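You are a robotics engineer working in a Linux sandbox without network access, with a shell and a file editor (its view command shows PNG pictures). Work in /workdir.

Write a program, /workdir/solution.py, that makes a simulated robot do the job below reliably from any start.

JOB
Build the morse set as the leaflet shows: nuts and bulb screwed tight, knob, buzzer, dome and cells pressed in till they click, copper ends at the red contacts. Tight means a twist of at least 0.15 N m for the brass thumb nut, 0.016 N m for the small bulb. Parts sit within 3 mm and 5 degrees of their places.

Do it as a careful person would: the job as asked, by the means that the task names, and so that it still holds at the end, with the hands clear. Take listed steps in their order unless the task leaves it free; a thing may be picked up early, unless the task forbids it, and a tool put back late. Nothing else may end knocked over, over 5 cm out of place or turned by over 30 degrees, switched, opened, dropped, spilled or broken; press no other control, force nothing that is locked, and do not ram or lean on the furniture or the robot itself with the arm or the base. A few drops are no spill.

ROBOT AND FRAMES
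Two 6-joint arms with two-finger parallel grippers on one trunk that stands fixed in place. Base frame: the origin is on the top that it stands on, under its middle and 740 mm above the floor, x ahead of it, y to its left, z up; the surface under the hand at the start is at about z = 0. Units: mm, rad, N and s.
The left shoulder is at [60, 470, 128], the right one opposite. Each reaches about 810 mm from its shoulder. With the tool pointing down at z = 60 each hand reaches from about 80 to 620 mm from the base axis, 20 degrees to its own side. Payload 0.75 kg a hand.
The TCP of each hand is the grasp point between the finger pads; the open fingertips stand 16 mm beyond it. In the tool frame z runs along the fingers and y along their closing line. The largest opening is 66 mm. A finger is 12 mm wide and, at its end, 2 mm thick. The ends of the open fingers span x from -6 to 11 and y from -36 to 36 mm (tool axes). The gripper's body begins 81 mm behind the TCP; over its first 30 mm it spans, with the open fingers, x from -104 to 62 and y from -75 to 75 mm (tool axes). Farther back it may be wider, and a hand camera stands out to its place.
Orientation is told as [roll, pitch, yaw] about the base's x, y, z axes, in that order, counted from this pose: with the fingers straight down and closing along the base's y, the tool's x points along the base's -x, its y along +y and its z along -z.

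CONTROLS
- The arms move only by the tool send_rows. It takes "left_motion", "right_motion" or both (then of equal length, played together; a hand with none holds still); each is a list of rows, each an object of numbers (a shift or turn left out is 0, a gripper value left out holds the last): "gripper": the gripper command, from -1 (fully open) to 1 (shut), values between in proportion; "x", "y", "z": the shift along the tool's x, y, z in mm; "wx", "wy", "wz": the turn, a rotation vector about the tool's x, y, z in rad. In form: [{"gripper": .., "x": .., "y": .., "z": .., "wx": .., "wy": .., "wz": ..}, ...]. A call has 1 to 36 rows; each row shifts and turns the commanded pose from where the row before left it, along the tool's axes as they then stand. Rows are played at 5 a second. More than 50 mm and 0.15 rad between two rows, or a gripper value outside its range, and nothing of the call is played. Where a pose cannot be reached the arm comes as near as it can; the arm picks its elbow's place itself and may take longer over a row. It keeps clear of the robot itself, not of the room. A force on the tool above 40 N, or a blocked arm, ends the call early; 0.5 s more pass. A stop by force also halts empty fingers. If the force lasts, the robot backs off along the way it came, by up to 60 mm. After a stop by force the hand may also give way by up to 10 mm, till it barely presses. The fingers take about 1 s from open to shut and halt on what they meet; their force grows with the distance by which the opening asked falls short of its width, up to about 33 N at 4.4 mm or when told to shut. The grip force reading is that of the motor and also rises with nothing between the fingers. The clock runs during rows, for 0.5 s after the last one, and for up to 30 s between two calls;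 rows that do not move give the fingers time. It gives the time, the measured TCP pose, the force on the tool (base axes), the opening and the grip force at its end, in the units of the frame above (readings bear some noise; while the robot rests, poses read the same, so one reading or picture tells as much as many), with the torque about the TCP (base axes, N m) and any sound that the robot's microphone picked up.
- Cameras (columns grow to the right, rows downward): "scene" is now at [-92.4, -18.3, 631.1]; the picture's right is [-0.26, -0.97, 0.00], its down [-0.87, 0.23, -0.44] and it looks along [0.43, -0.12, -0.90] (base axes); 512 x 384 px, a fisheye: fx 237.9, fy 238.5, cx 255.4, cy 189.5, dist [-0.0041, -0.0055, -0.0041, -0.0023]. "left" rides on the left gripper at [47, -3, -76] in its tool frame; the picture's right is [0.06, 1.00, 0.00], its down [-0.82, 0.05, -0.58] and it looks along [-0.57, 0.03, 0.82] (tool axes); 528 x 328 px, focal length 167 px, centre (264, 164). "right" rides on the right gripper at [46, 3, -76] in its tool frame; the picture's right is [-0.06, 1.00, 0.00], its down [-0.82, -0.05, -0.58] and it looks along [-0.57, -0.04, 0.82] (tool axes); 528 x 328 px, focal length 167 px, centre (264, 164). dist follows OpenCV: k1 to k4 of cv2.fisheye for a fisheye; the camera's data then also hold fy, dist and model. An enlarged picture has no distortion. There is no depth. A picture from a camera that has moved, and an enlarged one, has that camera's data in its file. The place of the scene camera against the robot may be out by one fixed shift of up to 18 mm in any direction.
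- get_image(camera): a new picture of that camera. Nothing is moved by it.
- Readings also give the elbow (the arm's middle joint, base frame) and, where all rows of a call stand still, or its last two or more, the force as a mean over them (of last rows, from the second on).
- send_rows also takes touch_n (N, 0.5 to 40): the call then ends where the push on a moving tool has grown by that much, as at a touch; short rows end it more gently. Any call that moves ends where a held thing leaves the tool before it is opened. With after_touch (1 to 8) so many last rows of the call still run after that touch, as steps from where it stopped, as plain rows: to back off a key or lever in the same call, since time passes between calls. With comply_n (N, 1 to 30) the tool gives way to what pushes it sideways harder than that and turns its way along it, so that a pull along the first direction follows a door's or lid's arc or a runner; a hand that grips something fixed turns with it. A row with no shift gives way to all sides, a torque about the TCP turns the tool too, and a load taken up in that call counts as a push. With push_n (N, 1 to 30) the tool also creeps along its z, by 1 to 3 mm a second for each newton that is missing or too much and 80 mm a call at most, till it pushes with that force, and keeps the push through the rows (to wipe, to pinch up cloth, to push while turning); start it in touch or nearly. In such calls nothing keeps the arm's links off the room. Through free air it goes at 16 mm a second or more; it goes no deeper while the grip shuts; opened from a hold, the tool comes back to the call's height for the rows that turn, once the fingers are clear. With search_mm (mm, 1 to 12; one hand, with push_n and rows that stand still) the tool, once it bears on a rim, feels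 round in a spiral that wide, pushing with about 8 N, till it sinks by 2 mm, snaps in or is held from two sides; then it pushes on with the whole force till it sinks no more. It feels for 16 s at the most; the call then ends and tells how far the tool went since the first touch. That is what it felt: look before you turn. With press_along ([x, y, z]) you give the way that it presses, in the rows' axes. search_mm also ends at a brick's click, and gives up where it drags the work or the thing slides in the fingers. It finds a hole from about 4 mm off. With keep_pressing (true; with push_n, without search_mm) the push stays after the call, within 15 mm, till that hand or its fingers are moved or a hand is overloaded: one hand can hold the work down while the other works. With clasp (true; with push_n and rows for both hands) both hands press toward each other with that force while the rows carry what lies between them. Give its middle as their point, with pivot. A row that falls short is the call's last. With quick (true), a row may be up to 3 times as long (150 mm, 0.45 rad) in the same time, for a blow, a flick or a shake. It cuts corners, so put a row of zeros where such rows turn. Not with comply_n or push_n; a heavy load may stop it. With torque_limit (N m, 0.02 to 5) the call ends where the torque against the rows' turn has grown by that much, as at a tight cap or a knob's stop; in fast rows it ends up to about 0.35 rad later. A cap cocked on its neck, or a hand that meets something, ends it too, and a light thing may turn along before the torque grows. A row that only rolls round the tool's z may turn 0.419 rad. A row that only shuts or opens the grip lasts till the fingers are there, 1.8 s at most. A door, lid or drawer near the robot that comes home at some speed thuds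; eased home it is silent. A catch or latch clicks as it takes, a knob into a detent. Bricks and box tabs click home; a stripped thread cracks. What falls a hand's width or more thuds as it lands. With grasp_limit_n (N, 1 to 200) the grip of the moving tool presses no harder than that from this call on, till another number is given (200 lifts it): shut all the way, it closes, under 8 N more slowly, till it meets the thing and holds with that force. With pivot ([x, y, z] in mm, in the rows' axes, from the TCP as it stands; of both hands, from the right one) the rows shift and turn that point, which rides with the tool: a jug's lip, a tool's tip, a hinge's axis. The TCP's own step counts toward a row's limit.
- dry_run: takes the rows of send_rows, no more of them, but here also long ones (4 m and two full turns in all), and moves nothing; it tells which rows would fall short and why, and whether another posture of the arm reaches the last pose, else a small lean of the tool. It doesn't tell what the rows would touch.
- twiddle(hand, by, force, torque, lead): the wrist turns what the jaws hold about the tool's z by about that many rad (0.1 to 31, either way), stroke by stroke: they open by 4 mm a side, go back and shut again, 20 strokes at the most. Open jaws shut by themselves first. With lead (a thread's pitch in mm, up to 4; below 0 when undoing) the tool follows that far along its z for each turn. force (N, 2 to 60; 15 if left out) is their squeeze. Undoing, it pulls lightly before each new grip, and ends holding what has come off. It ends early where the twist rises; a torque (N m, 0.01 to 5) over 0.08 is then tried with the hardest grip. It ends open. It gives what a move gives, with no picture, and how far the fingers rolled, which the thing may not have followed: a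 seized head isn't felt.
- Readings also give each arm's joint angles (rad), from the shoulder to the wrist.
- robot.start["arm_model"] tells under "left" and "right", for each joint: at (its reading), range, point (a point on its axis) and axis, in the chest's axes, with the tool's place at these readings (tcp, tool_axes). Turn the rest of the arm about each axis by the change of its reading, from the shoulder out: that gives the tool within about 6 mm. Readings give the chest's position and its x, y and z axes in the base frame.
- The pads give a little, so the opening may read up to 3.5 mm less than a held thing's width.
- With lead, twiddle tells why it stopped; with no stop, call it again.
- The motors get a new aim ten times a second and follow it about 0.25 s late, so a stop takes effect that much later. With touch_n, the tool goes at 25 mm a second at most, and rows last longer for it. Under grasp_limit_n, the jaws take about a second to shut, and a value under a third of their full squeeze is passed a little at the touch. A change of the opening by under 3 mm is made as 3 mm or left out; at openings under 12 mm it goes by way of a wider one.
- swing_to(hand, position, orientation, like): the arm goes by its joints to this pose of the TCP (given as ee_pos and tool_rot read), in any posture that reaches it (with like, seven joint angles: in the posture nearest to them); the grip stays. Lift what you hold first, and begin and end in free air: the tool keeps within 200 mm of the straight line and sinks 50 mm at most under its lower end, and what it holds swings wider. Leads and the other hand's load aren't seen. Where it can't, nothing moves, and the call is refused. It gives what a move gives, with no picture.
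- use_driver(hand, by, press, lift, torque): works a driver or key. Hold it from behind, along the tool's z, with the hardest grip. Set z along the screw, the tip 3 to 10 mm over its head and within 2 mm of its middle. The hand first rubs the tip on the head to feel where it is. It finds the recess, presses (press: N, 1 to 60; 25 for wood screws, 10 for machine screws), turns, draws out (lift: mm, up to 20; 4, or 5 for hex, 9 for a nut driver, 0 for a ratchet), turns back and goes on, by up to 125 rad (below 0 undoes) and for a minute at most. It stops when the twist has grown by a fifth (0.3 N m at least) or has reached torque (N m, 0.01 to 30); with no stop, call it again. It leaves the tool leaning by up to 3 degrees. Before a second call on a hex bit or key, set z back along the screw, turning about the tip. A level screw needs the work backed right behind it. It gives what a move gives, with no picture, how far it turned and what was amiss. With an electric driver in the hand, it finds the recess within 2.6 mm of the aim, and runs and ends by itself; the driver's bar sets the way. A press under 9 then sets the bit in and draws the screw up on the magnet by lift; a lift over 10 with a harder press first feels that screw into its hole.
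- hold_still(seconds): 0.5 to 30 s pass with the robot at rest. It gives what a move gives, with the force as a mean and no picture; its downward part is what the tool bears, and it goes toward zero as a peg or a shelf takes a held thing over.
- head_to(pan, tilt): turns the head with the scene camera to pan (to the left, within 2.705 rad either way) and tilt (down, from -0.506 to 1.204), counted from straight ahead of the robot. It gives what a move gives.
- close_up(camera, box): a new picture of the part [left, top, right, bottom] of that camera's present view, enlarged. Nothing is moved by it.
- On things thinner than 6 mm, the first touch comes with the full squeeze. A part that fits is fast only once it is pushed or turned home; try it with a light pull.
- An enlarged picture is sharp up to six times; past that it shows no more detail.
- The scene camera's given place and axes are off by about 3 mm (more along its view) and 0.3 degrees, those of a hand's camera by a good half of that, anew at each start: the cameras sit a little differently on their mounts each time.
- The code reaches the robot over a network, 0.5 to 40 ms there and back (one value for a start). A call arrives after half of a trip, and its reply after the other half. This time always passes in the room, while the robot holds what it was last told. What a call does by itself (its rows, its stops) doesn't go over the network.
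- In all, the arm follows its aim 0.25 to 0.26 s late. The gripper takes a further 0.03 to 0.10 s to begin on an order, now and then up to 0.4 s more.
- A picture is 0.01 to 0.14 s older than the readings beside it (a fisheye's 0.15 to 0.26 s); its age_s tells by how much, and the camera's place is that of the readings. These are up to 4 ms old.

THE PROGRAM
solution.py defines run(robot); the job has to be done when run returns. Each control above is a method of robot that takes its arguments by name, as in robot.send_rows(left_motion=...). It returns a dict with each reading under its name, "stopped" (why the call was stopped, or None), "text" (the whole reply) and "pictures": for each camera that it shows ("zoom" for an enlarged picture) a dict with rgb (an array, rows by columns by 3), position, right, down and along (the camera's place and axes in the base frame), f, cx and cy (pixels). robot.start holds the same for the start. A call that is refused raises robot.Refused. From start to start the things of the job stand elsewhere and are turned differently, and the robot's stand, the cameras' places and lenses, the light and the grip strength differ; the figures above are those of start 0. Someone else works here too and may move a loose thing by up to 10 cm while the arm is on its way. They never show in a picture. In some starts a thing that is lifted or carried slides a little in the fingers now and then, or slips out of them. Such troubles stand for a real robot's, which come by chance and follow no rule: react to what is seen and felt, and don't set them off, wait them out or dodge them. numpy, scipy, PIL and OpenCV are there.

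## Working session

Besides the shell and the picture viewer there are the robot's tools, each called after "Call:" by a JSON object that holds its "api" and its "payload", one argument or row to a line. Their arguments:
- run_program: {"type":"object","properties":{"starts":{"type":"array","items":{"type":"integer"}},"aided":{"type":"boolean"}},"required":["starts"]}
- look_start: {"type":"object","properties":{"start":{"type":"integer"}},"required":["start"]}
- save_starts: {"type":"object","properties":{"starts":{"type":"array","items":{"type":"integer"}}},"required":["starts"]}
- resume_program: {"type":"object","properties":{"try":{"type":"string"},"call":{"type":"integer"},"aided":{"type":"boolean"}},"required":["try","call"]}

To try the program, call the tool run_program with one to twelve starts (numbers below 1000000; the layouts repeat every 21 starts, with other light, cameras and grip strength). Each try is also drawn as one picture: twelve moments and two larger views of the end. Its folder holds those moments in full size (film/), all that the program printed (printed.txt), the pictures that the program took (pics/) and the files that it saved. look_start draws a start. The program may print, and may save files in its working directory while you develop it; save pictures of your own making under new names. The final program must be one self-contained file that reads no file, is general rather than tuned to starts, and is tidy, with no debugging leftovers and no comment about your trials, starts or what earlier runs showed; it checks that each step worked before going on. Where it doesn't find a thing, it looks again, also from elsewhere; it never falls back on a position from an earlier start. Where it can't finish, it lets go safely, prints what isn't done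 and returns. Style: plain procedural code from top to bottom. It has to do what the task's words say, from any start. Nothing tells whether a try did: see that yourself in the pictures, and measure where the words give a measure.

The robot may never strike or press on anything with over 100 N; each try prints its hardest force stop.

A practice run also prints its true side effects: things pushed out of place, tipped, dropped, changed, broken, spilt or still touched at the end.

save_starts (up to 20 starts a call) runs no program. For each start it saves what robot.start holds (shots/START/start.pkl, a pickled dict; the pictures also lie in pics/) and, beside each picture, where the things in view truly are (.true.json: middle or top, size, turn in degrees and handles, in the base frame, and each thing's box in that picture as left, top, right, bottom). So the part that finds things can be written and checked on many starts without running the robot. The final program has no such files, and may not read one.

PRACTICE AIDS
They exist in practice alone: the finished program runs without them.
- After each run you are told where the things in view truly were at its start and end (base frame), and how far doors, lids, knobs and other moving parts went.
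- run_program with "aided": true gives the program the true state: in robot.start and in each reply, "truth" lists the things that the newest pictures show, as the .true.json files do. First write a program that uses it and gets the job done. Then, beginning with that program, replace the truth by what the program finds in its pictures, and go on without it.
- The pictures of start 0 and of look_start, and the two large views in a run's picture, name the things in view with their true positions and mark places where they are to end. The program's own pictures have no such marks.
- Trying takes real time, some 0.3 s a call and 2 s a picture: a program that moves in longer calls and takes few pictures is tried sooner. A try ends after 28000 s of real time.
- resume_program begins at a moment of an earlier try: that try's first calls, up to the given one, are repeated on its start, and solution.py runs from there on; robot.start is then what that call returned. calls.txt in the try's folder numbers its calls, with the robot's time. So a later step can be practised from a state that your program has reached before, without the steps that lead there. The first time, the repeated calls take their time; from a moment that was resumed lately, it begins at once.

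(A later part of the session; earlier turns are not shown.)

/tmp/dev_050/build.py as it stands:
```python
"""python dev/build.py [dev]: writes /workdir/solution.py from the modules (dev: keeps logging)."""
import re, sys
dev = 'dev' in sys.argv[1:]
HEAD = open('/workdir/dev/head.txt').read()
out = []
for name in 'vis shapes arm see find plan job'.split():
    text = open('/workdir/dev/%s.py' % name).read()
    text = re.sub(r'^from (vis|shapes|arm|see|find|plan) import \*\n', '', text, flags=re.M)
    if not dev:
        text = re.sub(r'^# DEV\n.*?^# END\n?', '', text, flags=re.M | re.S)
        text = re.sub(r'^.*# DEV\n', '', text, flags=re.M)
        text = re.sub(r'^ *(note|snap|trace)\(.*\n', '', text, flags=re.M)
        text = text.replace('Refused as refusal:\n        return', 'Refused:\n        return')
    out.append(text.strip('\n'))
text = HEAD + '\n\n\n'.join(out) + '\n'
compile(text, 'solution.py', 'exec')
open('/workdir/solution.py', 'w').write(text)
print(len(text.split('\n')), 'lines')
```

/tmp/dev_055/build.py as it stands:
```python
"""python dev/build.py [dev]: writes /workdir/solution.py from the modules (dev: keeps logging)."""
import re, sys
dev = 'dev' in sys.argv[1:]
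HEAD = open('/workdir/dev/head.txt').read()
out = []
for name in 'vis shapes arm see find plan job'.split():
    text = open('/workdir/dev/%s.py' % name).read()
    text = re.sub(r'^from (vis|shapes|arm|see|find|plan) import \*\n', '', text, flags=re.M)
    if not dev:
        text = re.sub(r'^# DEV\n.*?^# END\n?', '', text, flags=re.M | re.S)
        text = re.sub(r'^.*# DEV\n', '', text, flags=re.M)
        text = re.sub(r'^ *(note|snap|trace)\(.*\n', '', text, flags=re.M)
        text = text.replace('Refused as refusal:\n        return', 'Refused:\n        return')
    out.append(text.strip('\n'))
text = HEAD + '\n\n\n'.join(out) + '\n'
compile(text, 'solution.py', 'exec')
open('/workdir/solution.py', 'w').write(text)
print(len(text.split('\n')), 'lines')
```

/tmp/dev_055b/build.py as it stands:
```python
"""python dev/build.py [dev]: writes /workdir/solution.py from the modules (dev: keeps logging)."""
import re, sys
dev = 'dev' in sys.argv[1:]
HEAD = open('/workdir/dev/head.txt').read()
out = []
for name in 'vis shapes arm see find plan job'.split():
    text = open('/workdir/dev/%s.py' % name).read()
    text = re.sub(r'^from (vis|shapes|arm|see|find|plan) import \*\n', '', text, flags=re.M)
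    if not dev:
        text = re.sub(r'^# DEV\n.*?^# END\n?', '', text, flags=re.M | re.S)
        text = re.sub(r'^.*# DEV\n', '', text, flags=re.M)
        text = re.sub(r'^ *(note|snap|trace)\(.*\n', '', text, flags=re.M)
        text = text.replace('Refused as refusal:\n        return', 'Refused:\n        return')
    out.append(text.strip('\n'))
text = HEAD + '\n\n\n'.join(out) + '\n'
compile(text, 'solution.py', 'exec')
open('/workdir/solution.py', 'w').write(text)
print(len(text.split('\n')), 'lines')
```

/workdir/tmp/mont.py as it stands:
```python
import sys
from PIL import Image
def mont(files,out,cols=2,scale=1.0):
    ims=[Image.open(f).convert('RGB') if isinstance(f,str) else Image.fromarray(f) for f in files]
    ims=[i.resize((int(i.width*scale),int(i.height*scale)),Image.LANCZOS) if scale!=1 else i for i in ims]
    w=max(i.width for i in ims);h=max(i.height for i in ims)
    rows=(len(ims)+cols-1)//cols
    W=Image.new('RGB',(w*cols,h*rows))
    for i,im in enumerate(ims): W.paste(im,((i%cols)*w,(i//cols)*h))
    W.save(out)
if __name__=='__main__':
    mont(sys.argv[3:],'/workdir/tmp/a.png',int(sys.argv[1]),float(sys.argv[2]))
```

View /workdir/tmp/a.png

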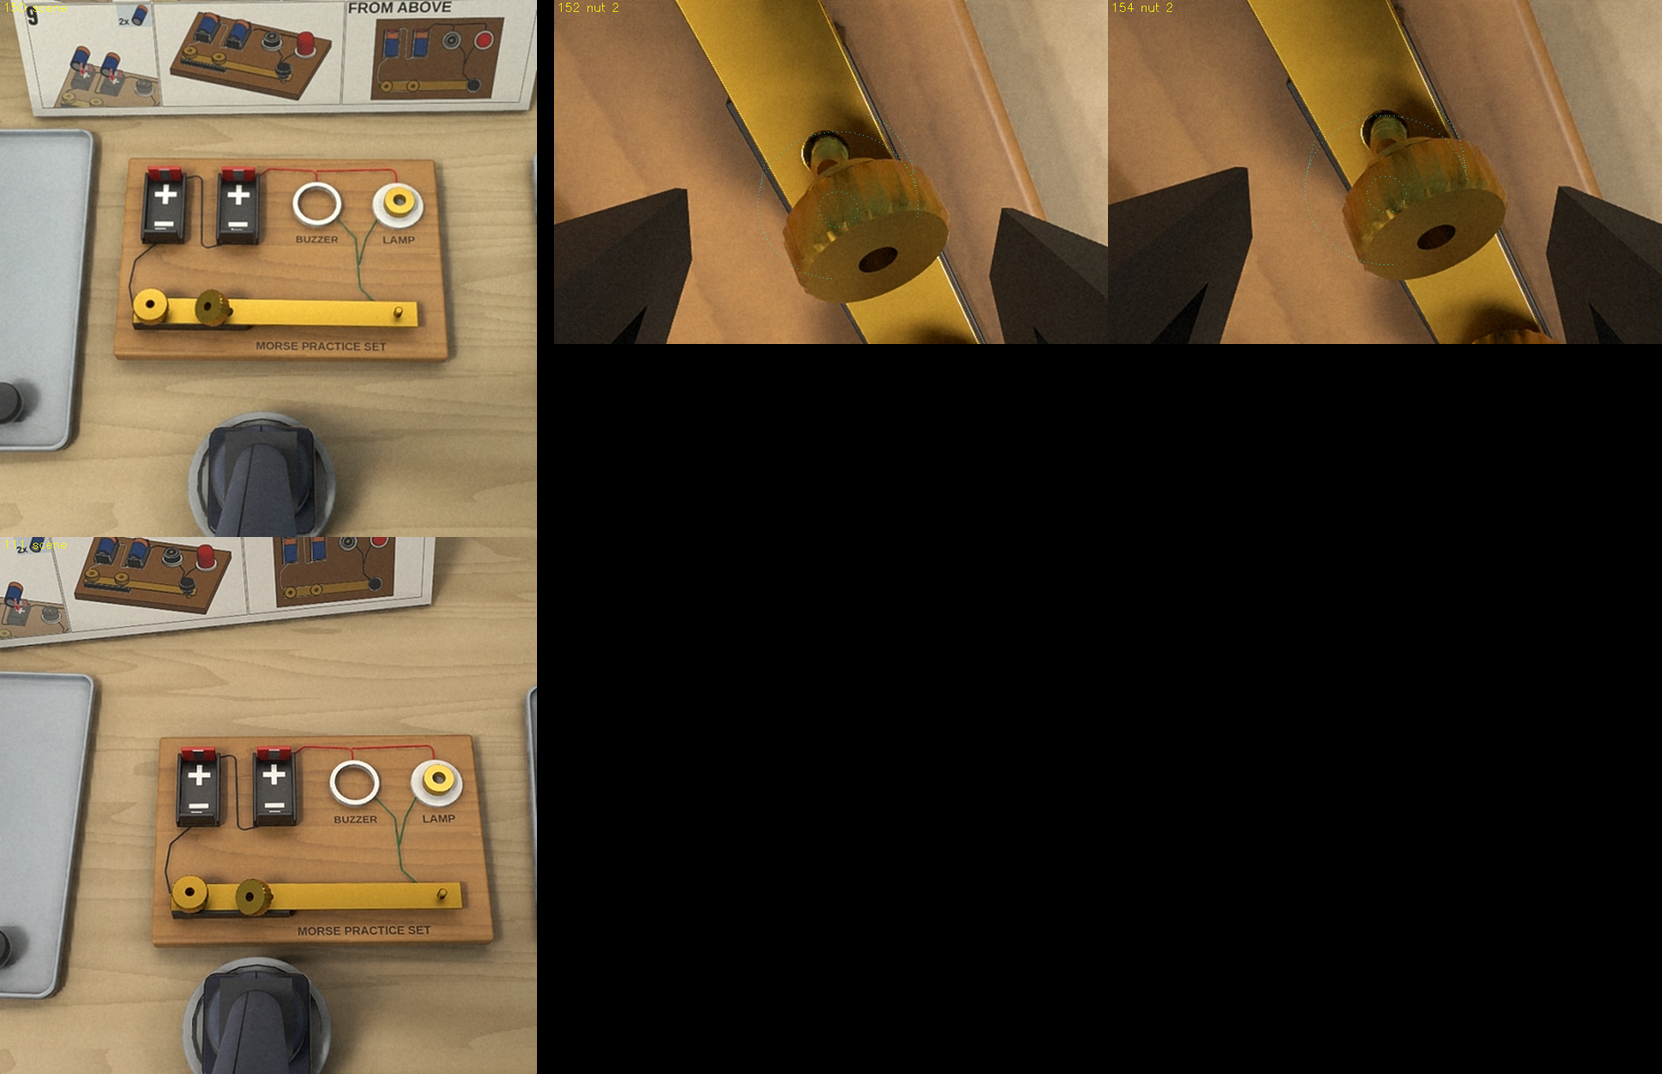

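```bash
cd /workdir; for f in runs/0{44,45,46,48,49,50,51,52,53,54,55,60}_*/log.txt; do grep -B7 "TROUBLE.*left the tool" $f | grep "^   #\|TROUBLE" | tail -n +1 | sed "s|^|$(basename $(dirname $f)) |" | cut -c1-150; done 2>/dev/null | grep -B2 TROUBLE | sed 's/the commanded pose.*one//' | head -150
```

```text
044_start9    #560 l send_rows 21  t 808.4 [103.98, 190.22, 44.27] w 0.0 F [1.1, -3.7, 0.4] stopped in row 9 (left hand): the held thing left the tool
044_start9    #561 l swing_to 0  t 809.1 [103.98, 190.22, 44.27] w 0.0 F [0.1, 1.0, -2.6]
044_start9 TROUBLE nut 2 stopped in row 9 (left hand): the held thing left the tool;  call 561
--
045_start14    #213 l send_rows 21  t 335.8 [112.51, 187.01, 55.41] w 0.0 F [0.5, -3.6, 1.7] stopped in row 13 (left hand): the held thing left the to
045_start14    #214 l swing_to 0  t 336.5 [112.41, 187.11, 55.41] w 0.0 F [-0.6, 3.8, -3.4]
045_start14 TROUBLE nut 2 stopped in row 13 (left hand): the held thing left the tool;  call 214
--
050_start10    #178 l send_rows 12  t 317.4 [208.9, 277.57, 36.77] w 0.0 F [0.9, -0.3, -1.1] stopped in row 12 (left hand): the held thing left the to
050_start10    #179 l swing_to 0  t 318.1 [208.72, 277.79, 36.86] w 0.0 F [-0.9, 0.8, -3.3]
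050_start10 TROUBLE strip stopped in row 12 (left hand): the held thing left the tool;  call 179
--
051_start22    #686 l send_rows 22  t 1006.0 [172.94, -27.5, 105.33] w 0.0 F [3.1, -10.5, 3.7] stopped in row 22 (left hand): the held thing left the 
051_start22    #687 l swing_to 0  t 1006.8 [173.04, -27.4, 105.34] w 0.0 F [1.3, -3.7, -0.4]
051_start22 TROUBLE cell 1 stopped in row 22 (left hand): the held thing left the tool;  call 687
051_start23    #226 l send_rows 5  t 354.9 [99.62, 29.71, 71.32] w 0.0 F [0.2, 2.5, -1.1] stopped in row 5 (left hand): the held thing left the tool; 
051_start23    #227 l swing_to 0  t 355.6 [99.42, 29.63, 71.4] w 0.0 F [1.6, -4.9, 0.7]
051_start23 TROUBLE nut 2 stopped in row 5 (left hand): the held thing left the tool;  call 227
--
051_start24    #78 l send_rows 36  t 123.8 [140.54, 152.19, 75.68] w 0.0 F [-1.7, 1.0, -1.1] stopped in row 18 (left hand): the held thing left the to
051_start24    #79 l swing_to 0  t 124.6 [140.54, 152.48, 75.68] w 0.0 F [-1.2, 2.7, -2.7]
051_start24 TROUBLE strip stopped in row 18 (left hand): the held thing left the tool;  call 79
--
051_start28    #215 l send_rows 22  t 353.3 [120.59, 193.9, 79.46] w 0.0 F [-0.1, -2.3, 0.2] stopped in row 18 (left hand): the held thing left the to
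051_start28    #216 l swing_to 0  t 354.0 [120.59, 193.9, 79.46] w 0.0 F [-0.2, -1.0, -0.9]
051_start28 TROUBLE nut 2 stopped in row 18 (left hand): the held thing left the tool;  call 216
--
051_start28    #250 l send_rows 22  t 408.2 [110.13, 228.02, 46.25] w 0.0 F [-0.8, 4.0, -1.1] stopped in row 9 (left hand): the held thing left the to
051_start28    #251 l swing_to 0  t 408.9 [110.53, 228.13, 46.35] w 0.0 F [0.8, -1.0, -0.9]
051_start28 TROUBLE nut 2 stopped in row 9 (left hand): the held thing left the tool;  call 251
--
051_start28    #1069 r send_rows 23  t 1529.0 [222.75, -256.12, 46.8] w 0.0 F [-0.3, -2.6, 1.0] stopped in row 8 (right hand): the held thing left the
051_start28    #1070 r swing_to 0  t 1529.8 [222.75, -256.12, 46.8] w 0.0 F [-0.6, -0.7, -1.4]
051_start28 TROUBLE cell 1 stopped in row 8 (right hand): the held thing left the tool;  call 1070
--
053_start12    #192 l send_rows 22  t 357.3 [154.33, 267.17, 42.29] w 0.0 F [0.7, 1.6, -0.8] stopped in row 10 (left hand): the held thing left the to
053_start12    #193 l swing_to 0  t 358.1 [154.54, 267.18, 42.38] w 0.0 F [0.2, -0.4, -0.4]
053_start12 TROUBLE strip stopped in row 10 (left hand): the held thing left the tool;  call 193
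--
053_start12    #231 l send_rows 21  t 426.7 [186.13, 262.23, 41.24] w 0.0 F [0.9, -1.0, 0.5] stopped in row 6 (left hand): the held thing left the too
053_start12    #232 l swing_to 0  t 427.4 [186.22, 262.32, 41.24] w 0.0 F [-0.3, 0.2, -2.4]
053_start12 TROUBLE strip stopped in row 6 (left hand): the held thing left the tool;  call 232
--
053_start12    #277 l send_rows 36  t 495.3 [147.48, 268.64, 154.93] w 0.0 F [-1.1, 2.4, -0.6] stopped in row 15 (left hand): the held thing left the 
053_start12    #278 l swing_to 0  t 496.0 [147.47, 269.04, 154.96] w 0.0 F [-1.5, 2.7, -3.2]
053_start12 TROUBLE strip stopped in row 15 (left hand): the held thing left the tool;  call 278
053_start12    #335 l send_rows 14  t 589.2 [108.4, 6.1, 42.65] w 0.3 F [0.0, -1.5, -0.5] stopped in row 14 (left hand): the held thing left the tool;
053_start12    #336 l swing_to 0  t 590.0 [108.51, 6.31, 42.67] w 0.3 F [0.0, -3.8, -0.2]
053_start12 TROUBLE strip stopped in row 14 (left hand): the held thing left the tool;  call 336
--
055_start0    #955 r send_rows 36  t 1695.0 [201.39, -133.5, 97.85] w 0.0 F [0.5, 1.4, 1.6] stopped in row 36 (right hand): the held thing left the to
055_start0    #956 r swing_to 0  t 1695.7 [201.48, -133.6, 97.85] w 0.0 F [0.3, -1.8, -2.3]
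055_start0 TROUBLE bulb stopped in row 36 (right hand): the held thing left the tool;  call 956
--
055_start0    #1061 r send_rows 23  t 1884.3 [225.44, -250.38, 86.44] w 0.0 F [-1.2, -1.0, -0.8] stopped in row 17 (right hand): the held thing left t
055_start0    #1062 r swing_to 0  t 1885.1 [225.34, -250.18, 86.54] w 0.0 F [0.6, 1.0, -1.2]
055_start0 TROUBLE cell 1 stopped in row 17 (right hand): the held thing left the tool;  call 1062
--
055_start0    #1189 r send_rows 23  t 2098.1 [266.31, -353.18, 81.31] w 0.0 F [-0.3, 0.1, 0.0] stopped in row 16 (right hand): the held thing left the
055_start0    #1190 r swing_to 0  t 2098.9 [266.21, -353.08, 81.31] w 0.0 F [-2.1, -1.3, -0.7]
055_start0 TROUBLE cell 2 stopped in row 16 (right hand): the held thing left the tool;  call 1190
--
060_start1    #357 l send_rows 26  t 774.2 [245.58, 214.27, 114.9] w 0.0 F [3.2, -3.1, 1.9] stopped in row 22 (left hand): the held thing left the too
060_start1    #358 l swing_to 0  t 774.9 [245.58, 214.27, 114.9] w 0.0 F [-0.3, 1.9, -1.1]
060_start1 TROUBLE strip stopped in row 22 (left hand): the held thing left the tool;  call 358
--
060_start9    #161 l send_rows 22  t 245.8 [158.09, 268.92, 76.21] w 0.0 F [0.6, -1.6, 0.7] stopped in row 21 (left hand): the held thing left the too
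060_start9    #162 l swing_to 0  t 246.5 [157.9, 269.13, 76.22] w 0.0 F [0.6, 2.0, -2.9]
060_start9 TROUBLE strip stopped in row 21 (left hand): the held thing left the tool;  call 162
```

```bash
cd /workdir; cat tmp/slip.sh; cat tmp/x_slip.py 2>/dev/null | head -80
```

```text
#!/bin/bash
# slip.sh SEED 'ORDER expr' 'DROPS expr'
python /workdir/dev/build.py dev >/dev/null
cat /workdir/tmp/x_slip.py >> /workdir/solution.py
echo "SEED = $1; ORDER = $2; DROPS = ${3:-ORDER}" >> /workdir/solution.py


import random
def run(robot):
    global send, travel
    scene = {'place': np.array([170.0, 0, -np.pi / 2]), 'leaflet': pose((400, 0, 0)), 'trays': [], 'loose': [],
             'fitted': {}, 'missed': []}
    arms = [new_arm(robot, hand, scene) for hand in HANDS]
    rnd = random.Random(int(robot.start['left_ee_pos'][0] * 10) + SEED)
    plain_send, plain_travel, dropped = send, travel, set()
    def dropping(arm, rows, **o):
        k = rnd.randrange(0, max(1, min(30, len(rows) - 6)))
        rows = rows[:k + 2]
        rows[k].update(jaws(arm['width'] + 8))
        plain_send(arm, rows, **o)
        plain_send(arm, [jaws(0), {'x': 0}])
        note('DROP', arm['held'][0], k)
        after_stop(arm)
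        raise Trouble('forced drop')
    def travelling(arm, target, opening=None):
        global send
        if arm['held'] and arm['held'][0] in DROPS and arm['held'][0] not in dropped:
            dropped.add(arm['held'][0])
            if arm['held'][0] in PLACE:
                x, y, z, turn = PLACE[arm['held'][0]][int(np.abs(np.array(WHICH) - robot.start['left_ee_pos'][2]).argmin())]
                tray = [T for t, T in scene['trays'] if t is KEY_TRAY][0]
                T = tray @ pose((x, y, z), (0, 0, np.radians(turn)))
                plain_travel(arm, holding_at(arm, T, 10)); move(arm, (holding_at(arm, T, 0), 2)); set_fingers(arm, 40); move(arm, (raised(hand_pose(arm), 30), 5)); set_fingers(arm, 0)
                raise Trouble('forced drop')
            if TUMBLE:
                here = hand_pose(arm)
                for _ in range(20):
                    spot = here[:3, 3] + rnd.random() * (target - here)[:3, 3]; spot[2] = rnd.uniform(75, 95)
                    T = pose(spot, Rotation.from_euler('ZY', (rnd.uniform(-1.5, 1.5), rnd.choice((-1, 1)) * rnd.uniform(0.6, 1.0))).as_matrix() @ DOWN)
                    if kind(arm['held'][0]) == 'spacer': T = pose(spot, Rotation.from_euler('ZX', (rnd.uniform(-1, 1), rnd.choice((-1, 1)) * 0.8)).as_matrix() @ DOWN)
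                    if clearance([(GRIPPER_BODY, T)], obstacles(scene)) > 5 and route(arm, T) is not None: break
                plain_travel(arm, T); set_fingers(arm, 60); set_fingers(arm, 0)
                raise Trouble('forced drop')
            send = dropping
        try: plain_travel(arm, target, opening)
        finally: send = plain_send
    travel = travelling
    for name in ORDER:
        dump(arms, name)
        for attempt in range(ATTEMPTS):
            try:
                if attempt:
                    back_off(arms, 2)
                    survey(arms, kind(name), 0.2 * (attempt % 3 - 1))
                    if TRUTH: show_truth(robot, name)
                    if attempt == 1: dump(arms, name + '_')
                elif not scene['loose']:
                    survey(arms)
                fit_part(arms, name, attempt)
                break
            except (Trouble, robot.Refused) as trouble:
                note('TROUBLE', name, trouble, 'call', CALLS[0])
        else:
            print('FAILED', name)
            try: back_off(arms, 0)
            except Trouble: pass
            for arm in arms: arm['errand'] = arm['held'] = None
            if name in ('spacer', 'strip'): break
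    finish(arms)
NAMES={'spacer':'spacer block','strip':'brass strip','nut':'brass thumb nut','cell':'round cell','knob':'key knob','buzzer':'buzzer','bulb':'small bulb','dome':'lamp dome'}
def show_truth(robot, name):
    r = robot.get_image(camera='scene'); CALLS[0] += 1
    tr = r.get('truth') or []
    for t in tr['things'] if isinstance(tr, dict) else tr:
        if t['name'] == NAMES[kind(name)]: note('TRUTH', name, t['centre'], 'yaw', t['yaw'], 'tilt', t['tilt'])
TRUTH = True; TUMBLE = False; PLACE = {}; WHICH = {}
```

```bash
cd /workdir; sed -n 2053,2075p runs/060_start1/log.txt | cut -c1-150; sed -n 1271,1349p runs/060_start15/log.txt | grep -v "^   #\|errors\|^board\|scene" | cut -c1-170
```

```text
TROUBLE cell 1 forced drop call 1644
   #1645 l swing_to 0  t 3788.3 [288.95, 480.48, 230.54] w 65.7 F [-0.3, -0.3, -1.3]
   #1646 r swing_to 0  t 3789.0 [174.68, -47.61, 104.96] w 0.0 F [0.8, 4.0, -1.8]
   #1647 r swing_to 0  t 3789.7 [174.68, -47.61, 104.96] w 0.0 F [0.0, 2.9, 0.5]
   #1649 r send_rows 23  t 3794.9 [289.41, -479.19, 229.28] w 0.0 F [-1.7, 0.5, -4.5]
      snap 323 scene
      snap 324 scene
      snap 325 scene
scene board 0.686 [181.21, -14.32, 6.86] -91.562
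light [0.87, 0.9, 1.13]
scene tray 0.5 [162.68, 228.23, -0.37] 0.071
scene tray 0.106 [70.09, -298.26, 0.06] -2.259
TRUTH cell 1 [148.0, -7.0, 41.0] yaw -111.0 tilt 124
TRUTH cell 1 [215.0, -341.0, 17.0] yaw 88.0 tilt 0
STEP cell 1_ call 1655 time 3788.3 3794.9
   #1657 r swing_to 0  t 3812.8 [289.62, -479.39, 230.19] w 0.0 F [1.1, -0.2, 0.1]
   #1659 r send_rows 23  t 3817.9 [258.79, -0.73, 190.61] w 66.0 F [-2.9, -7.2, -3.1]
   #1661 r swing_to 0  t 3820.8 [258.69, -0.83, 190.91] w 66.0 F [-3.2, -7.3, -3.9]
   #1663 r send_rows 23  t 3825.9 [289.31, -478.68, 229.7] w 66.0 F [1.1, 0.2, 0.1]
   #1665 l swing_to 0  t 3826.7 [288.66, 480.28, 231.15] w 65.7 F [0.2, 0.2, -0.3]
   #1667 l send_rows 25  t 3832.4 [80.23, 1.15, 191.72] w 65.7 F [-0.3, 5.8, -1.9]
   #1670 l swing_to 0  t 3838.9 [80.32, 0.65, 191.71] w 65.7 F [1.1, -2.3, -1.0]
   #1672 l send_rows 17  t 3842.8 [201.77, 220.31, 189.12] w 65.7 F [0.9, -1.7, -1.3]
TROUBLE buzzer forced drop call 1097
light [0.96, 0.99, 1.08]
TRUTH buzzer [169.0, -98.0, 33.0] yaw 4.0 tilt 90
STEP buzzer_ call 1108 time 2634.3 2640.7
      snap 192 board
      snap 193 board
buzzer 0.177 [-0.11, 0.27, -0.29, 0.67, 0.21, -0.03] sd [0.42, 0.24, 0.54, 0.98, 1.41, 1.48]
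      snap 194 buzzer
  fitted [-0.11, 0.27, -0.29, 0.67, 0.21, -0.03]
      snap 195 board
buzzer 0.179 [-0.37, 0.32, -1.13, 0.56, -0.0, 0.04] sd [0.42, 0.19, 0.58, 0.9, 1.4, 1.49]
      snap 196 buzzer
  fitted [-0.37, 0.32, 0.37, 0.56, -0.0, 0.04]
INSPECT buzzer 0.925 [169.61, -95.56, 33.1] [-83.21, 90.01, 0.0] 2
      snap 197 inspect
      snap 198 inspect
PLAN buzzer right relay 0 False 6 yaw [96.79, -26.36] tilt [50.01, 40.0] grip [0.0, 0.0, 12.0] 28.5
buzzer 0.406 [-0.4, 0.85, -2.88, -0.37, -1.01, 0.07] sd [0.26, 0.11, 0.26, 0.61, 1.05, 1.81]
      snap 199 buzzer
buzzer 0.357 [1.1, -0.61, -0.73, 0.29, 1.59, 0.2] sd [0.23, 0.13, 0.25, 0.52, 0.78, 1.73]
      snap 200 buzzer
  error [0.5, 1.01, 0.53]
  error [0.5, 1.01, 0.53]
      snap 201 board
buzzer 0.184 [-0.99, -0.04, 0.85, 0.03, -0.04, -0.0] sd [0.13, 0.1, 0.19, 0.29, 0.39, 0.3]
      snap 202 buzzer
buzzer 0.184 [-1.17, 0.1, 5.13, -0.01, 9.54, 0.03] sd [0.87, 0.14, 0.74, 0.39, 2.5, 0.4]
      snap 203 buzzer
buzzer 0.269 [-4.83, -0.36, -1.32, -0.02, -6.95, -0.04] sd [0.39, 0.1, 0.22, 0.38, 1.27, 0.4]
      snap 204 buzzer
buzzer 0.239 [-3.86, -0.36, -2.11, -0.0, -12.79, -0.06] sd [0.41, 0.1, 0.22, 0.38, 1.48, 0.4]
      snap 205 buzzer
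buzzer 0.132 [2.27, -0.85, 4.33, 0.08, -5.92, -0.07] sd [0.72, 0.15, 0.84, 0.39, 2.57, 0.4]
      snap 206 buzzer
buzzer 0.224 [-1.21, -0.07, 0.37, -0.01, -3.35, -0.01] sd [0.14, 0.11, 0.29, 0.35, 0.62, 0.4]
      snap 207 buzzer
buzzer 0.195 [-4.33, -0.03, 7.0, 0.0, -3.05, -0.01] sd [1.12, 0.15, 0.28, 0.39, 3.75, 0.4]
      snap 208 buzzer
buzzer 0.281 [-3.77, -0.11, -0.09, 0.01, -2.61, -0.01] sd [0.11, 0.12, 0.26, 0.38, 0.51, 0.4]
      snap 209 buzzer
TROUBLE buzzer the buzzer does not sit in the fingers as it should call 1143
```

```bash
cd /workdir; sed -n 191,260p runs/060_start11/log.txt | grep -v "errors\|^board\|scene" | cut -c1-190
```

```text
TROUBLE strip forced drop call 129
   #130 l swing_to 0  t 208.5 [154.4, 254.74, 75.97] w 0.0 F [2.0, -4.0, -0.2]
   #131 r swing_to 0  t 209.2 [289.5, -481.5, 229.4] w 66.0 F [-0.6, -0.3, 0.2]
   #132 l swing_to 0  t 209.9 [154.4, 254.74, 75.97] w 0.0 F [2.5, -3.9, -0.1]
   #134 l send_rows 18  t 214.1 [290.64, 479.52, 228.35] w 0.0 F [-3.4, -0.2, -5.5]
light [1.0, 1.04, 1.12]
TRUTH strip [166.0, 264.0, 21.0] yaw 0.0 tilt 0
STEP strip_ call 140 time 214.1 209.2
   #141 l swing_to 0  t 241.8 [290.94, 479.62, 230.15] w 0.0 F [1.6, 0.5, 4.3]
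   #143 l send_rows 33  t 249.0 [111.86, -23.04, 60.11] w 40.1 F [1.3, -6.7, -0.3]
      snap 37 board
strip 0.131 [0.53, -1.75, 0.55, -0.02, -0.48, -2.36] sd [0.33, 0.2, 1.55, 1.47, 0.83, 0.24]
      snap 38 strip
  fitted [0.53, -1.75, 0.55, -0.02, -0.48, -2.36]
      snap 39 board
strip 0.131 [0.46, -1.2, 0.38, -0.06, -0.51, -2.64] sd [0.34, 0.21, 1.59, 1.46, 0.82, 0.32]
      snap 40 strip
  fitted [0.46, -1.2, 0.38, -0.06, -0.51, -2.64]
   #149 l swing_to 0  t 250.9 [111.92, -22.83, 60.3] w 40.1 F [-0.5, 4.5, -2.5]
   #151 l send_rows 26  t 256.7 [162.27, 262.24, 183.24] w 66.0 F [4.1, -6.2, 2.4]
   #154 l swing_to 0  t 257.5 [162.37, 262.26, 183.22] w 66.0 F [0.7, -2.0, 1.5]
   #156 l send_rows 12  t 260.4 [163.41, 183.01, 163.39] w 66.0 F [0.5, -3.2, 0.3]
INSPECT strip 0.556 [158.58, 260.73, 21.11] [0.25, -0.07, 11.4] 2
      snap 41 inspect
      snap 42 inspect
PLAN strip left relay 0 False 6 yaw [0.25, -0.28] tilt [11.4, 0.0] grip [-6.0, 0.0, -1.5] 18.9
   #160 l swing_to 0  t 277.5 [163.32, 182.93, 163.86] w 66.0 F [0.7, 3.4, -2.6]
   #162 l send_rows 27  t 283.5 [156.54, 258.28, 83.05] w 66.0 F [1.8, -3.8, 0.7]
strip 0.946 [0.02, 0.56, 2.22, -0.47, 0.66, 0.11] sd [0.25, 0.1, 0.96, 1.97, 0.6, 0.12]
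      snap 43 strip
   #164 l send_rows 13  t 286.7 [155.67, 259.66, 52.12] w 29.9 F [-0.6, -0.8, -1.9]
strip 0.968 [-0.12, -0.09, -0.06, -0.27, 0.6, 0.09] sd [0.15, 0.06, 0.52, 1.93, 0.4, 0.08]
      snap 44 strip
   #166 l send_rows 15  t 290.3 [157.53, 258.96, 29.52] w 29.9 F [0.8, -1.5, -1.6]
  error [1.3, -0.52, -0.06]
   #167 l send_rows 4  t 291.6 [156.76, 258.4, 29.81] w 29.9 F [-0.5, 1.1, -2.1]
  error [0.53, -1.08, 0.22]
   #168 l send_rows 4  t 292.9 [156.54, 259.69, 29.9] w 29.9 F [-1.7, 2.1, 1.5]
  error [0.31, 0.21, 0.32]
  error [0.31, 0.21, 0.32]
   #169 l send_rows 2  t 293.9 [156.83, 259.69, 29.9] w 29.9 F [-0.9, 1.8, -0.4]
   #170 l send_rows 3 {'grasp_limit_n': 200} t 295.2 [156.93, 259.59, 30.0] w 18.7 F [-0.3, -0.7, 0.8]
   #171 l send_rows 21  t 300.0 [156.83, 258.56, 82.98] w 0.3 F [-0.3, -0.1, -2.8]
TROUBLE strip the strip is not in the fingers call 171
   #172 l swing_to 0  t 300.7 [156.84, 258.58, 83.07] w 0.3 F [0.8, -2.5, -0.7]
   #173 r swing_to 0  t 301.4 [289.5, -481.5, 229.4] w 66.0 F [-0.4, 0.5, -1.9]
   #174 l swing_to 0  t 302.1 [156.84, 258.58, 83.07] w 0.3 F [1.4, -2.7, -0.7]
   #176 l send_rows 19  t 306.5 [289.74, 479.5, 228.25] w 0.3 F [-2.6, -0.6, -3.4]
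```

```bash
cd /workdir; python tmp/mont.py 3 0.7 runs/060_start1/snap/{324,325}.jpg runs/060_start15/snap/{197,199,200,202}.jpg runs/060_start11/snap/{041,042,044}.jpg
```

```text
(no output)
```

View /workdir/tmp/a.png

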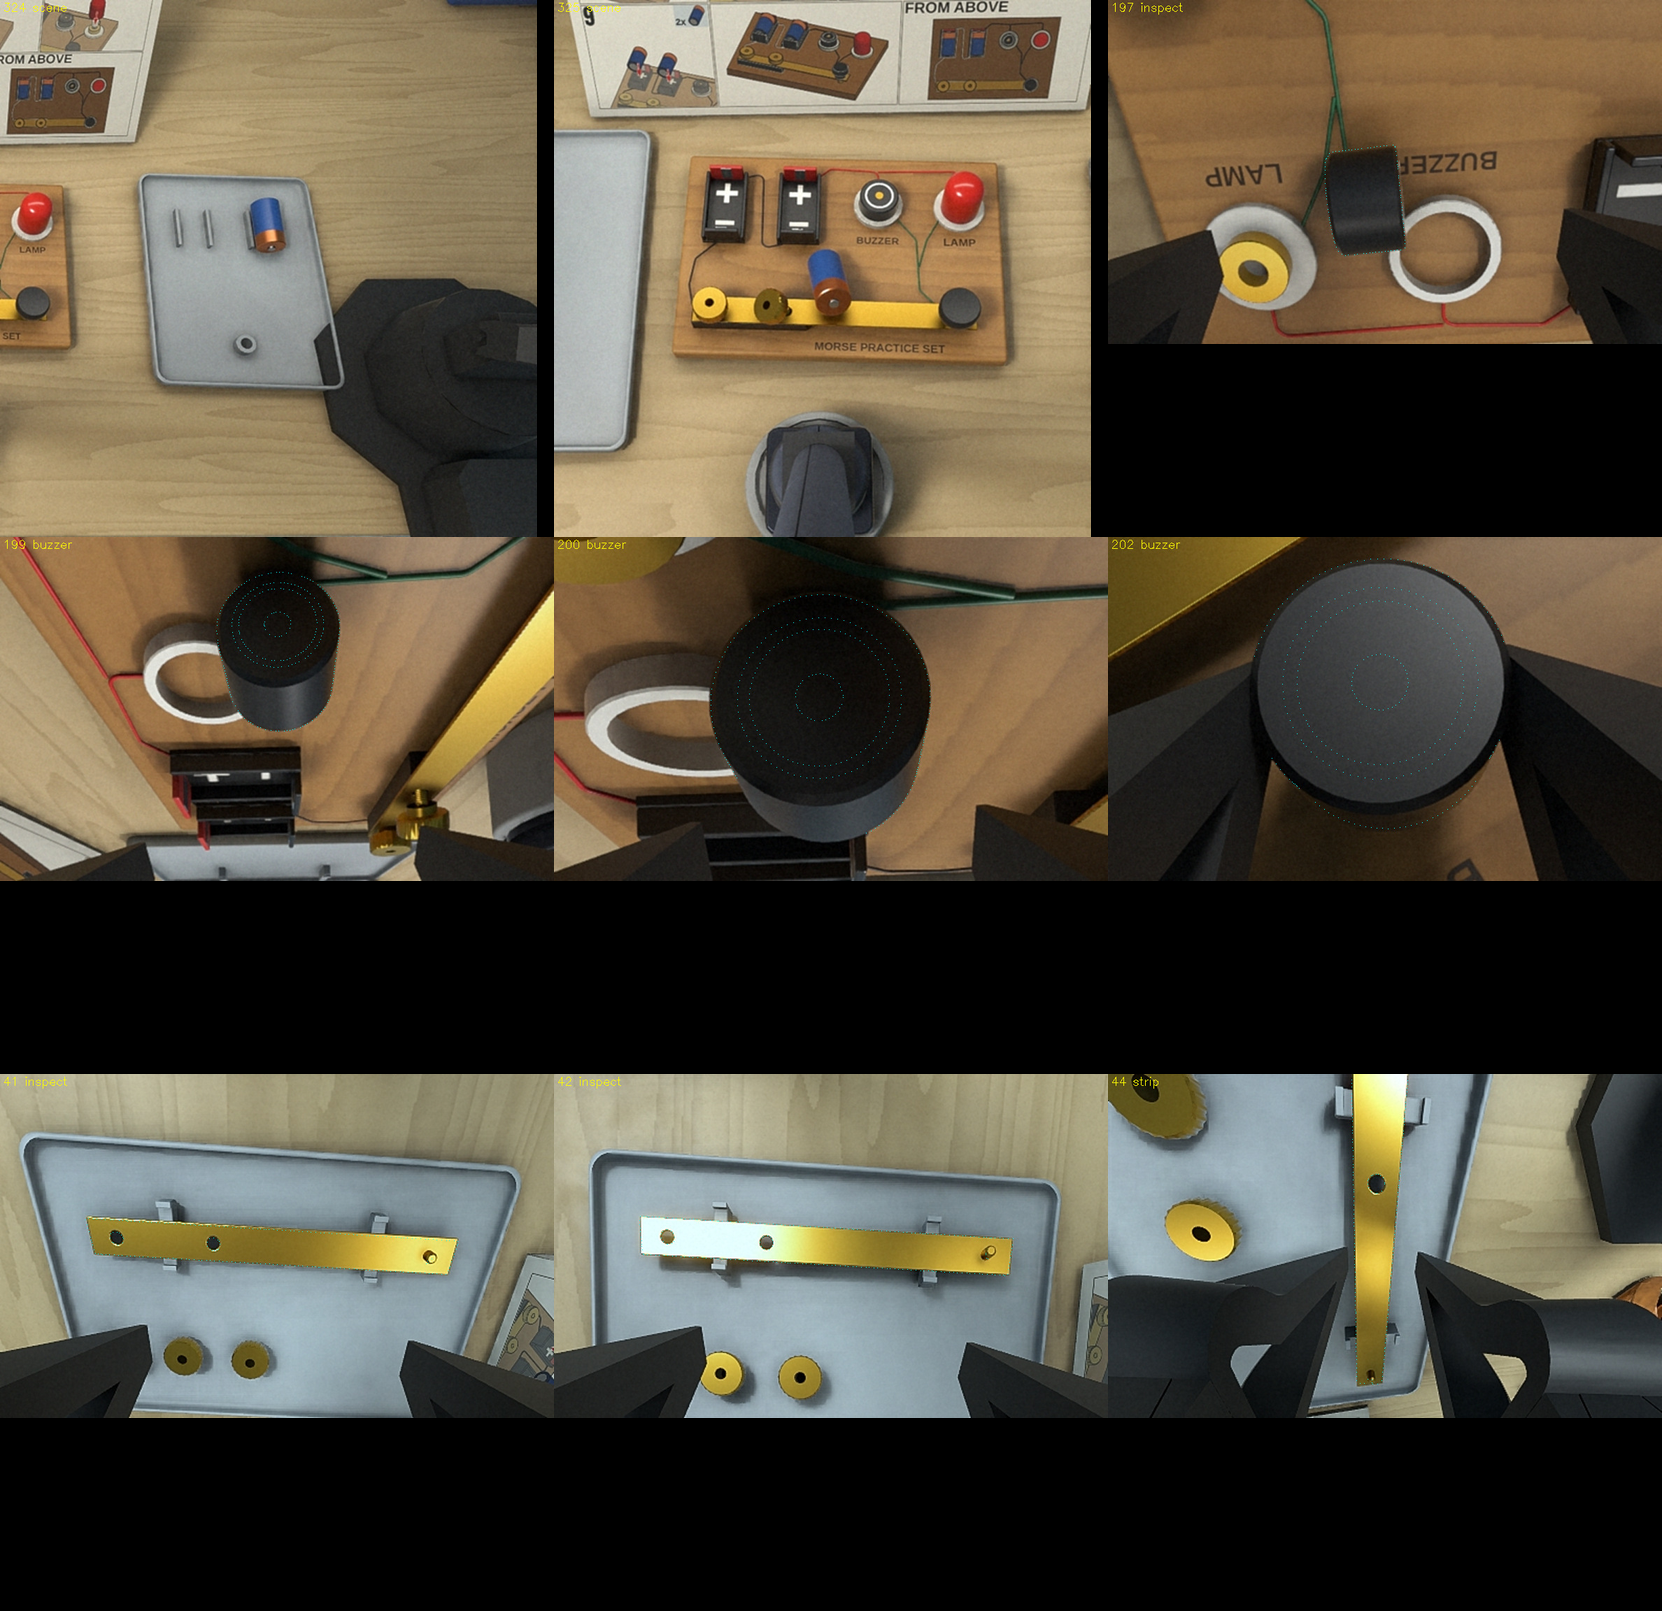

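```bash
cd /workdir; grep -h "^light" runs/060_start1/log.txt | uniq | head -30 | tr '\n' ' '; echo; grep -h "^light" runs/060_start18/log.txt | uniq | head -30 | tr '\n' ' '; echo; sed -n 1,200p runs/060_start11/log.txt | grep "scene tray\|scene strip\|scene board\|errors\|^strip\|PLAN\|INSPECT\|TRUTH" | cut -c1-170; cat dev/see.py
```

```text
light [1.06, 1.11, 1.21] light [1.06, 1.12, 1.22] light [1.07, 1.12, 1.23] light [1.07, 1.12, 1.22] light [1.06, 1.12, 1.22] light [1.05, 1.11, 1.21] light [1.06, 1.12, 1.22] light [1.05, 1.11, 1.21] light [1.03, 1.08, 1.19] light [1.02, 1.07, 1.19] light [1.03, 1.08, 1.18] light [1.02, 1.07, 1.18] light [1.03, 1.08, 1.19] light [0.96, 1.0, 1.09] light [1.02, 1.08, 1.18] light [1.02, 1.08, 1.19] light [1.03, 1.08, 1.18] light [0.87, 0.9, 1.13] light [0.91, 0.96, 1.14] light [0.9, 0.94, 1.14] light [0.88, 0.92, 1.15] light [0.9, 0.94, 1.15] light [0.92, 0.91, 1.14] light [0.88, 0.92, 1.14] light [0.89, 0.93, 1.15] light [0.89, 0.93, 1.12] light [0.91, 0.96, 1.12] 
light [1.04, 1.09, 1.17] light [1.03, 1.08, 1.17] light [1.02, 1.07, 1.16] light [1.02, 1.05, 1.15] light [1.01, 1.05, 1.15] light [1.0, 1.05, 1.14] light [1.0, 1.04, 1.14] light [1.01, 1.05, 1.16] light [0.97, 1.01, 1.11] light [1.0, 1.04, 1.12] light [1.01, 1.06, 1.14] light [1.0, 1.03, 1.13] 
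scene board 0.865 [166.84, -26.21, 14.03] -86.1
scene tray 0.64 [158.08, 226.11, -0.24] -0.27
scene tray 0.727 [163.29, -278.44, -0.31] -2.791
scene strip 0.771 [158.7, 265.52, 20.85] [-0.22, -0.0, 0.0]
PLAN spacer left direct True 6 yaw [-0.09, -86.1] tilt [0.0, 0.0] grip [0.0, 0.0, 6.0] 20.8
  errors [-1.06, -0.57, 0.21, 2.71, 2.24, 1.85] [0.02, 0.08, -0.07] [-0.01, 0.01, -0.07] [167.05, -27.19] -86.627
  errors [-0.99, -0.61, 0.28, 2.8, 2.26, 2.02] [-0.6, -0.39, -0.07] [0.05, -0.11, -0.08] [167.03, -27.46] -86.541
  errors [-0.88, -0.66, 0.37, 2.67, 2.06, 2.4] [-0.39, -0.3, -0.05] [0.06, 0.03, -0.1] [166.82, -27.63] -86.301
  errors [-0.77, -0.55, 0.2, 2.6, 2.08, 2.85] [-0.51, -0.41, -0.05] [0.01, 0.05, -0.12] [166.72, -28.64] -85.994
scene board 0.821 [167.32, -26.14, 14.24] -86.105
scene tray 0.664 [158.82, 226.21, -0.12] -0.259
scene tray 0.726 [163.88, -278.42, -0.34] -2.806
scene strip 0.717 [158.98, 265.63, 20.85] [-0.17, -0.0, 0.0]
TRUTH spacer [146.0, 100.0, 24.0] yaw -79.0 tilt 8
  errors [-0.7, -0.62, 0.33, 2.54, 2.0, 3.11] [-0.42, -0.43, -0.16] [-0.02, 0.04, -0.13] [167.01, -27.44] -85.689
  errors [-0.69, -0.61, 0.32, 2.5, 1.99, 3.12] [-0.4, -0.43, -0.18] [-0.04, 0.03, -0.13] [167.01, -27.62] -85.695
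INSPECT spacer 0.639 [138.38, 97.68, 24.41] [101.68, 5.46, 1.03] 2
PLAN spacer left direct True 6 yaw [-78.32, -85.69] tilt [5.56, 0.0] grip [0.0, 0.0, 6.0] 20.8
  errors [-0.68, -0.62, 0.35, 2.47, 1.98, 3.14] [-0.4, -0.44, -0.17] [-0.04, 0.03, -0.13] [167.1, -27.56] -85.756
  errors [-0.67, -0.63, 0.36, 2.45, 1.97, 3.15] [-0.4, -0.44, -0.16] [-0.05, 0.03, -0.13] [166.96, -27.51] -85.751
  errors [-0.67, -0.64, 0.37, 2.45, 1.96, 3.15] [-0.39, -0.44, -0.19] [-0.05, 0.03, -0.13] [167.05, -27.62] -85.741
  errors [-0.66, -0.64, 0.38, 2.44, 1.95, 3.15] [-0.39, -0.45, -0.18] [-0.05, 0.02, -0.13] [167.11, -27.46] -85.729
PLAN strip left direct True 18 yaw [-0.17, -85.73] tilt [0.0, 0.0] grip [-6.0, 0.0, -4.0] 18.9
strip 0.925 [-1.45, -1.6, 0.19, -0.0, 0.06, 0.45] sd [0.15, 0.09, 0.42, 0.3, 0.24, 0.11]
strip 0.916 [0.34, 0.12, 0.53, 0.01, -0.01, -0.02] sd [0.11, 0.06, 0.36, 0.3, 0.21, 0.08]
scene board 0.84 [167.46, -26.31, 13.95] -85.907
from arm import *

# ---------------------------------------------------------------- looking with a hand's camera


def scatter(mm, degrees):
    """The covariance of a pose that is unsure by so much along and about its axes."""
    return np.diag(np.r_[np.broadcast_to(mm, 3), np.radians(np.broadcast_to(degrees, 3))] ** 2)


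def level_scatter(shape, T, mm, degrees):
    """The same for a shape at this pose, but along and about level axes through its middle."""
    level = carried(pose(-middle_of(shape, T)) @ T)
    return level @ scatter(mm, degrees) @ level.T


def camera_at(arm):
    return hand_pose(arm) @ arm['mount']


def photograph(arm, points=None, margin=8):
    """A picture from the hand: the whole view, or the part of it that holds these points."""
    if points is None:
        picture = arm['robot'].get_image(camera=arm['hand'])['pictures'][arm['hand']]
    else:
        lens = {**arm['lens'], 'pose': camera_at(arm)}
        size = np.array(lens['rgb'].shape[1::-1])
        pixels = np.clip(project(lens, points), 0, size)
        half = size / 2 * np.clip(((np.ptp(pixels, axis=0) + 2 * margin) / size).max(), 0.22, 0.9)
        middle = np.clip((pixels.min(0) + pixels.max(0)) / 2, half, size - half)
        window = np.r_[middle - half, middle + half].round().astype(int).tolist()
        picture = arm['robot'].close_up(camera=arm['hand'], box=window)['pictures']['zoom']
    CALLS[0] += 1  # DEV
    arm['joints'] = solve_joints(arm, camera_pose(picture) @ inverse(arm['read mount']), arm['joints'])
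    return {**picture, 'pose': camera_at(arm)}


def hand_bodies(arm, with_part=True):
    """The fingers and what they hold."""
    hand = hand_pose(arm)
    if arm['held'] is None:
        return [(finger_shape(arm['width']), hand)]
    name, T = arm['held']
    return [(finger_shape(arm['width'] + 1), hand)] + [(SHAPES[kind(name)], hand @ T)] * with_part


def kind(name):
    return name.split()[0]


def find_mount(arm):
    """Finds where the camera sits, from the open fingers in its picture."""
    pictures = [photograph(arm), photograph(arm, apply(hand_pose(arm), [(0, -45, 16), (0, 45, 16), (0, 0, -10)]))]
    fingers, guess = finger_shape(arm['width']), hand_pose(arm)
    fits = [fit_shape(pictures, fingers, guess, scatter(3, 0.15), start=nudged(guess, np.r_[shift, 0, 0, 0]))
            for shift in [(0, 0, 0), (3, 0, -2), (-3, 0, 2), (2, 0, 3), (-2, 0, -3)]]
    T, share, _ = max(fits, key=lambda fit: fit[1])
    note('mount', gap(guess, T), [round(f[1], 2) for f in fits])
    snap('mount', pictures[1], [(fingers, T)])
    if share > 0.8:
        arm['mount'] = inverse(T) @ camera_at(arm)
    return share > 0.8


def board_pose(place):
    return pose((place[0], place[1], 0), (0, 0, place[2]))


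def assembly(scene, apart_from=None):
    """The board with the parts that are on it so far."""
    return BOARD + [s for name, shape in scene['fitted'].items() if name != apart_from for s in shape]


def look_at_board(arm, pictures, drift, search=0, also=()):
    """The board's pose as these pictures show it, or None.

    The arm's errors and the board's place (x, y, turn) are estimated together, as in a Kalman filter;
    drift is how far the board may have gone since the last look (mm, degrees)."""
    scene, camera = arm['scene'], camera_at(arm)
    shape, guess = assembly(scene) + UNDER_BOARD, board_pose(scene['place'])
    state = np.r_[arm['errors'], scene['place']]

    def from_hand(x):
        return inverse(hand_pose(arm, errors=x[:12])) @ board_pose(x[12:])

    def hiding(T):
        return hand_bodies(arm) + [(part, T @ seat) for part, seat in also]

    slopes = np.column_stack([gap(from_hand(state), from_hand(state + 1e-5 * step)) / 1e-5 for step in np.eye(15)])
    doubt = arm['doubt'] + np.diag(np.r_[np.zeros(12), drift[0], drift[0], np.radians(drift[1])] ** 2)
    to_board = carried(from_hand(state))
    spread = slopes @ doubt @ slopes.T + to_board @ scatter(0.3, 0.15) @ to_board.T
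    T = guess
    if search:
        turns = [pose(camera[:3, 3], angle * UP) @ pose(-camera[:3, 3]) @ guess for angle in (-0.09, -0.045, 0, 0.045, 0.09)]
        T = max((slide_shape(pictures[0], shape, turn, search, hiding(turn)) for turn in turns), key=lambda s: s[1])[0]
        T = fit_shape(pictures[:1], shape, guess, spread, hiding(T), (6, 5, 4, 3, 2), T)[0]
    T, share, information = fit_shape(pictures, shape, guess, spread, hiding(T), (4, 2.5, 1.5, 0.8, 0.8), T)
    note('board', share, gap(guess, T) * [1, 1, 1, 57.3, 57.3, 57.3], 'sd', np.sqrt(np.diag(np.linalg.inv(information + np.linalg.inv(spread)))) * [1, 1, 1, 57.3, 57.3, 57.3])
    snap('board', pictures[0], [(shape, T)], hiding(T))
    if share < 0.55:
        return None
    gain = doubt @ slopes.T @ np.linalg.inv(spread)
    state = state + gain @ gap(guess, T)
    arm['doubt'] = doubt - gain @ (spread - np.linalg.inv(np.linalg.inv(spread) + information)) @ gain.T
    arm['errors'], scene['place'] = state[:12], state[12:]
    note('  errors', np.degrees(state[:6]), state[6:9], np.degrees(state[9:12]), state[12:14], np.degrees(state[14]))
    correction = camera_at(arm) @ inverse(camera)
    for picture in pictures:
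        picture['pose'] = correction @ picture['pose']
    return correction @ T


def track_board(arm, pictures, also=()):
    for drift, search in (((1.0, 0.4), 0), ((10, 3), 24), ((25, 5), 54)):
        board = look_at_board(arm, pictures, drift, search, also)
        if board is not None:
            return board
    raise Trouble('the board is not where it was')


def from_afar(shape):
    """The shape with all its edges trusted alike, and its glass white, as it looks while it mirrors no hand."""
    return [dict(s, trust=float(s['trust'] > 0), material=WHITE if s['material'] == GLASS else s['material']) for s in shape]


def look_at_part(arm, pictures, name, guess, spread, around=(), search=0, reaches=(3, 2, 1, 0.6, 0.6)):
    """A part's pose and the share of its outline that these pictures show; around lists what else is there."""
    shape, others, T = SHAPES[kind(name)], hand_bodies(arm, False) + list(around), guess
    if search:
        pixels = search * pictures[0]['f'] / np.linalg.norm(guess[:3, 3] - eye_of(pictures[0]))
        sought = from_afar(shape) if search > 10 and name == 'bulb' else shape
        T = slide_shape(pictures[0], sought, guess, pixels, others, max(1.5, pixels / 16))[0]
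    T, share, information = fit_shape(pictures, shape, guess, spread, others, reaches, T)
    note(name, share, gap(guess, T) * [1, 1, 1, 57.3, 57.3, 57.3], 'sd', np.sqrt(np.diag(np.linalg.inv(information + np.linalg.inv(spread)))) * [1, 1, 1, 57.3, 57.3, 57.3])
    snap(name, pictures[-1], [(shape, T)], others)
    return T, share


# DEV
SNAPS = [0]
def snap(tag, picture, bodies=(), others=()):
    import os
    os.makedirs('snap', exist_ok=True)
    im = cv2.resize(picture['rgb'], None, fx=1.5, fy=1.5, interpolation=cv2.INTER_CUBIC)
    for i, (sh, T) in enumerate(bodies):
        for p in outline(picture, sh, T, [b for j, b in enumerate(bodies) if j != i] + list(others))['pixels']:
            x, y = (p * 1.5).astype(int); im[y, x] = [(0, 255, 255), (255, 0, 255), (0, 255, 0)][i % 3]
    SNAPS[0] += 1
    cv2.putText(im, '%d %s' % (SNAPS[0], tag), (4, 16), 0, 0.55, (255, 255, 0), 1)
    cv2.imwrite('snap/%03d.jpg' % SNAPS[0], im[..., ::-1], [cv2.IMWRITE_JPEG_QUALITY, 93, cv2.IMWRITE_JPEG_SAMPLING_FACTOR, cv2.IMWRITE_JPEG_SAMPLING_FACTOR_444])
    note('      snap', SNAPS[0], tag)
# END
```

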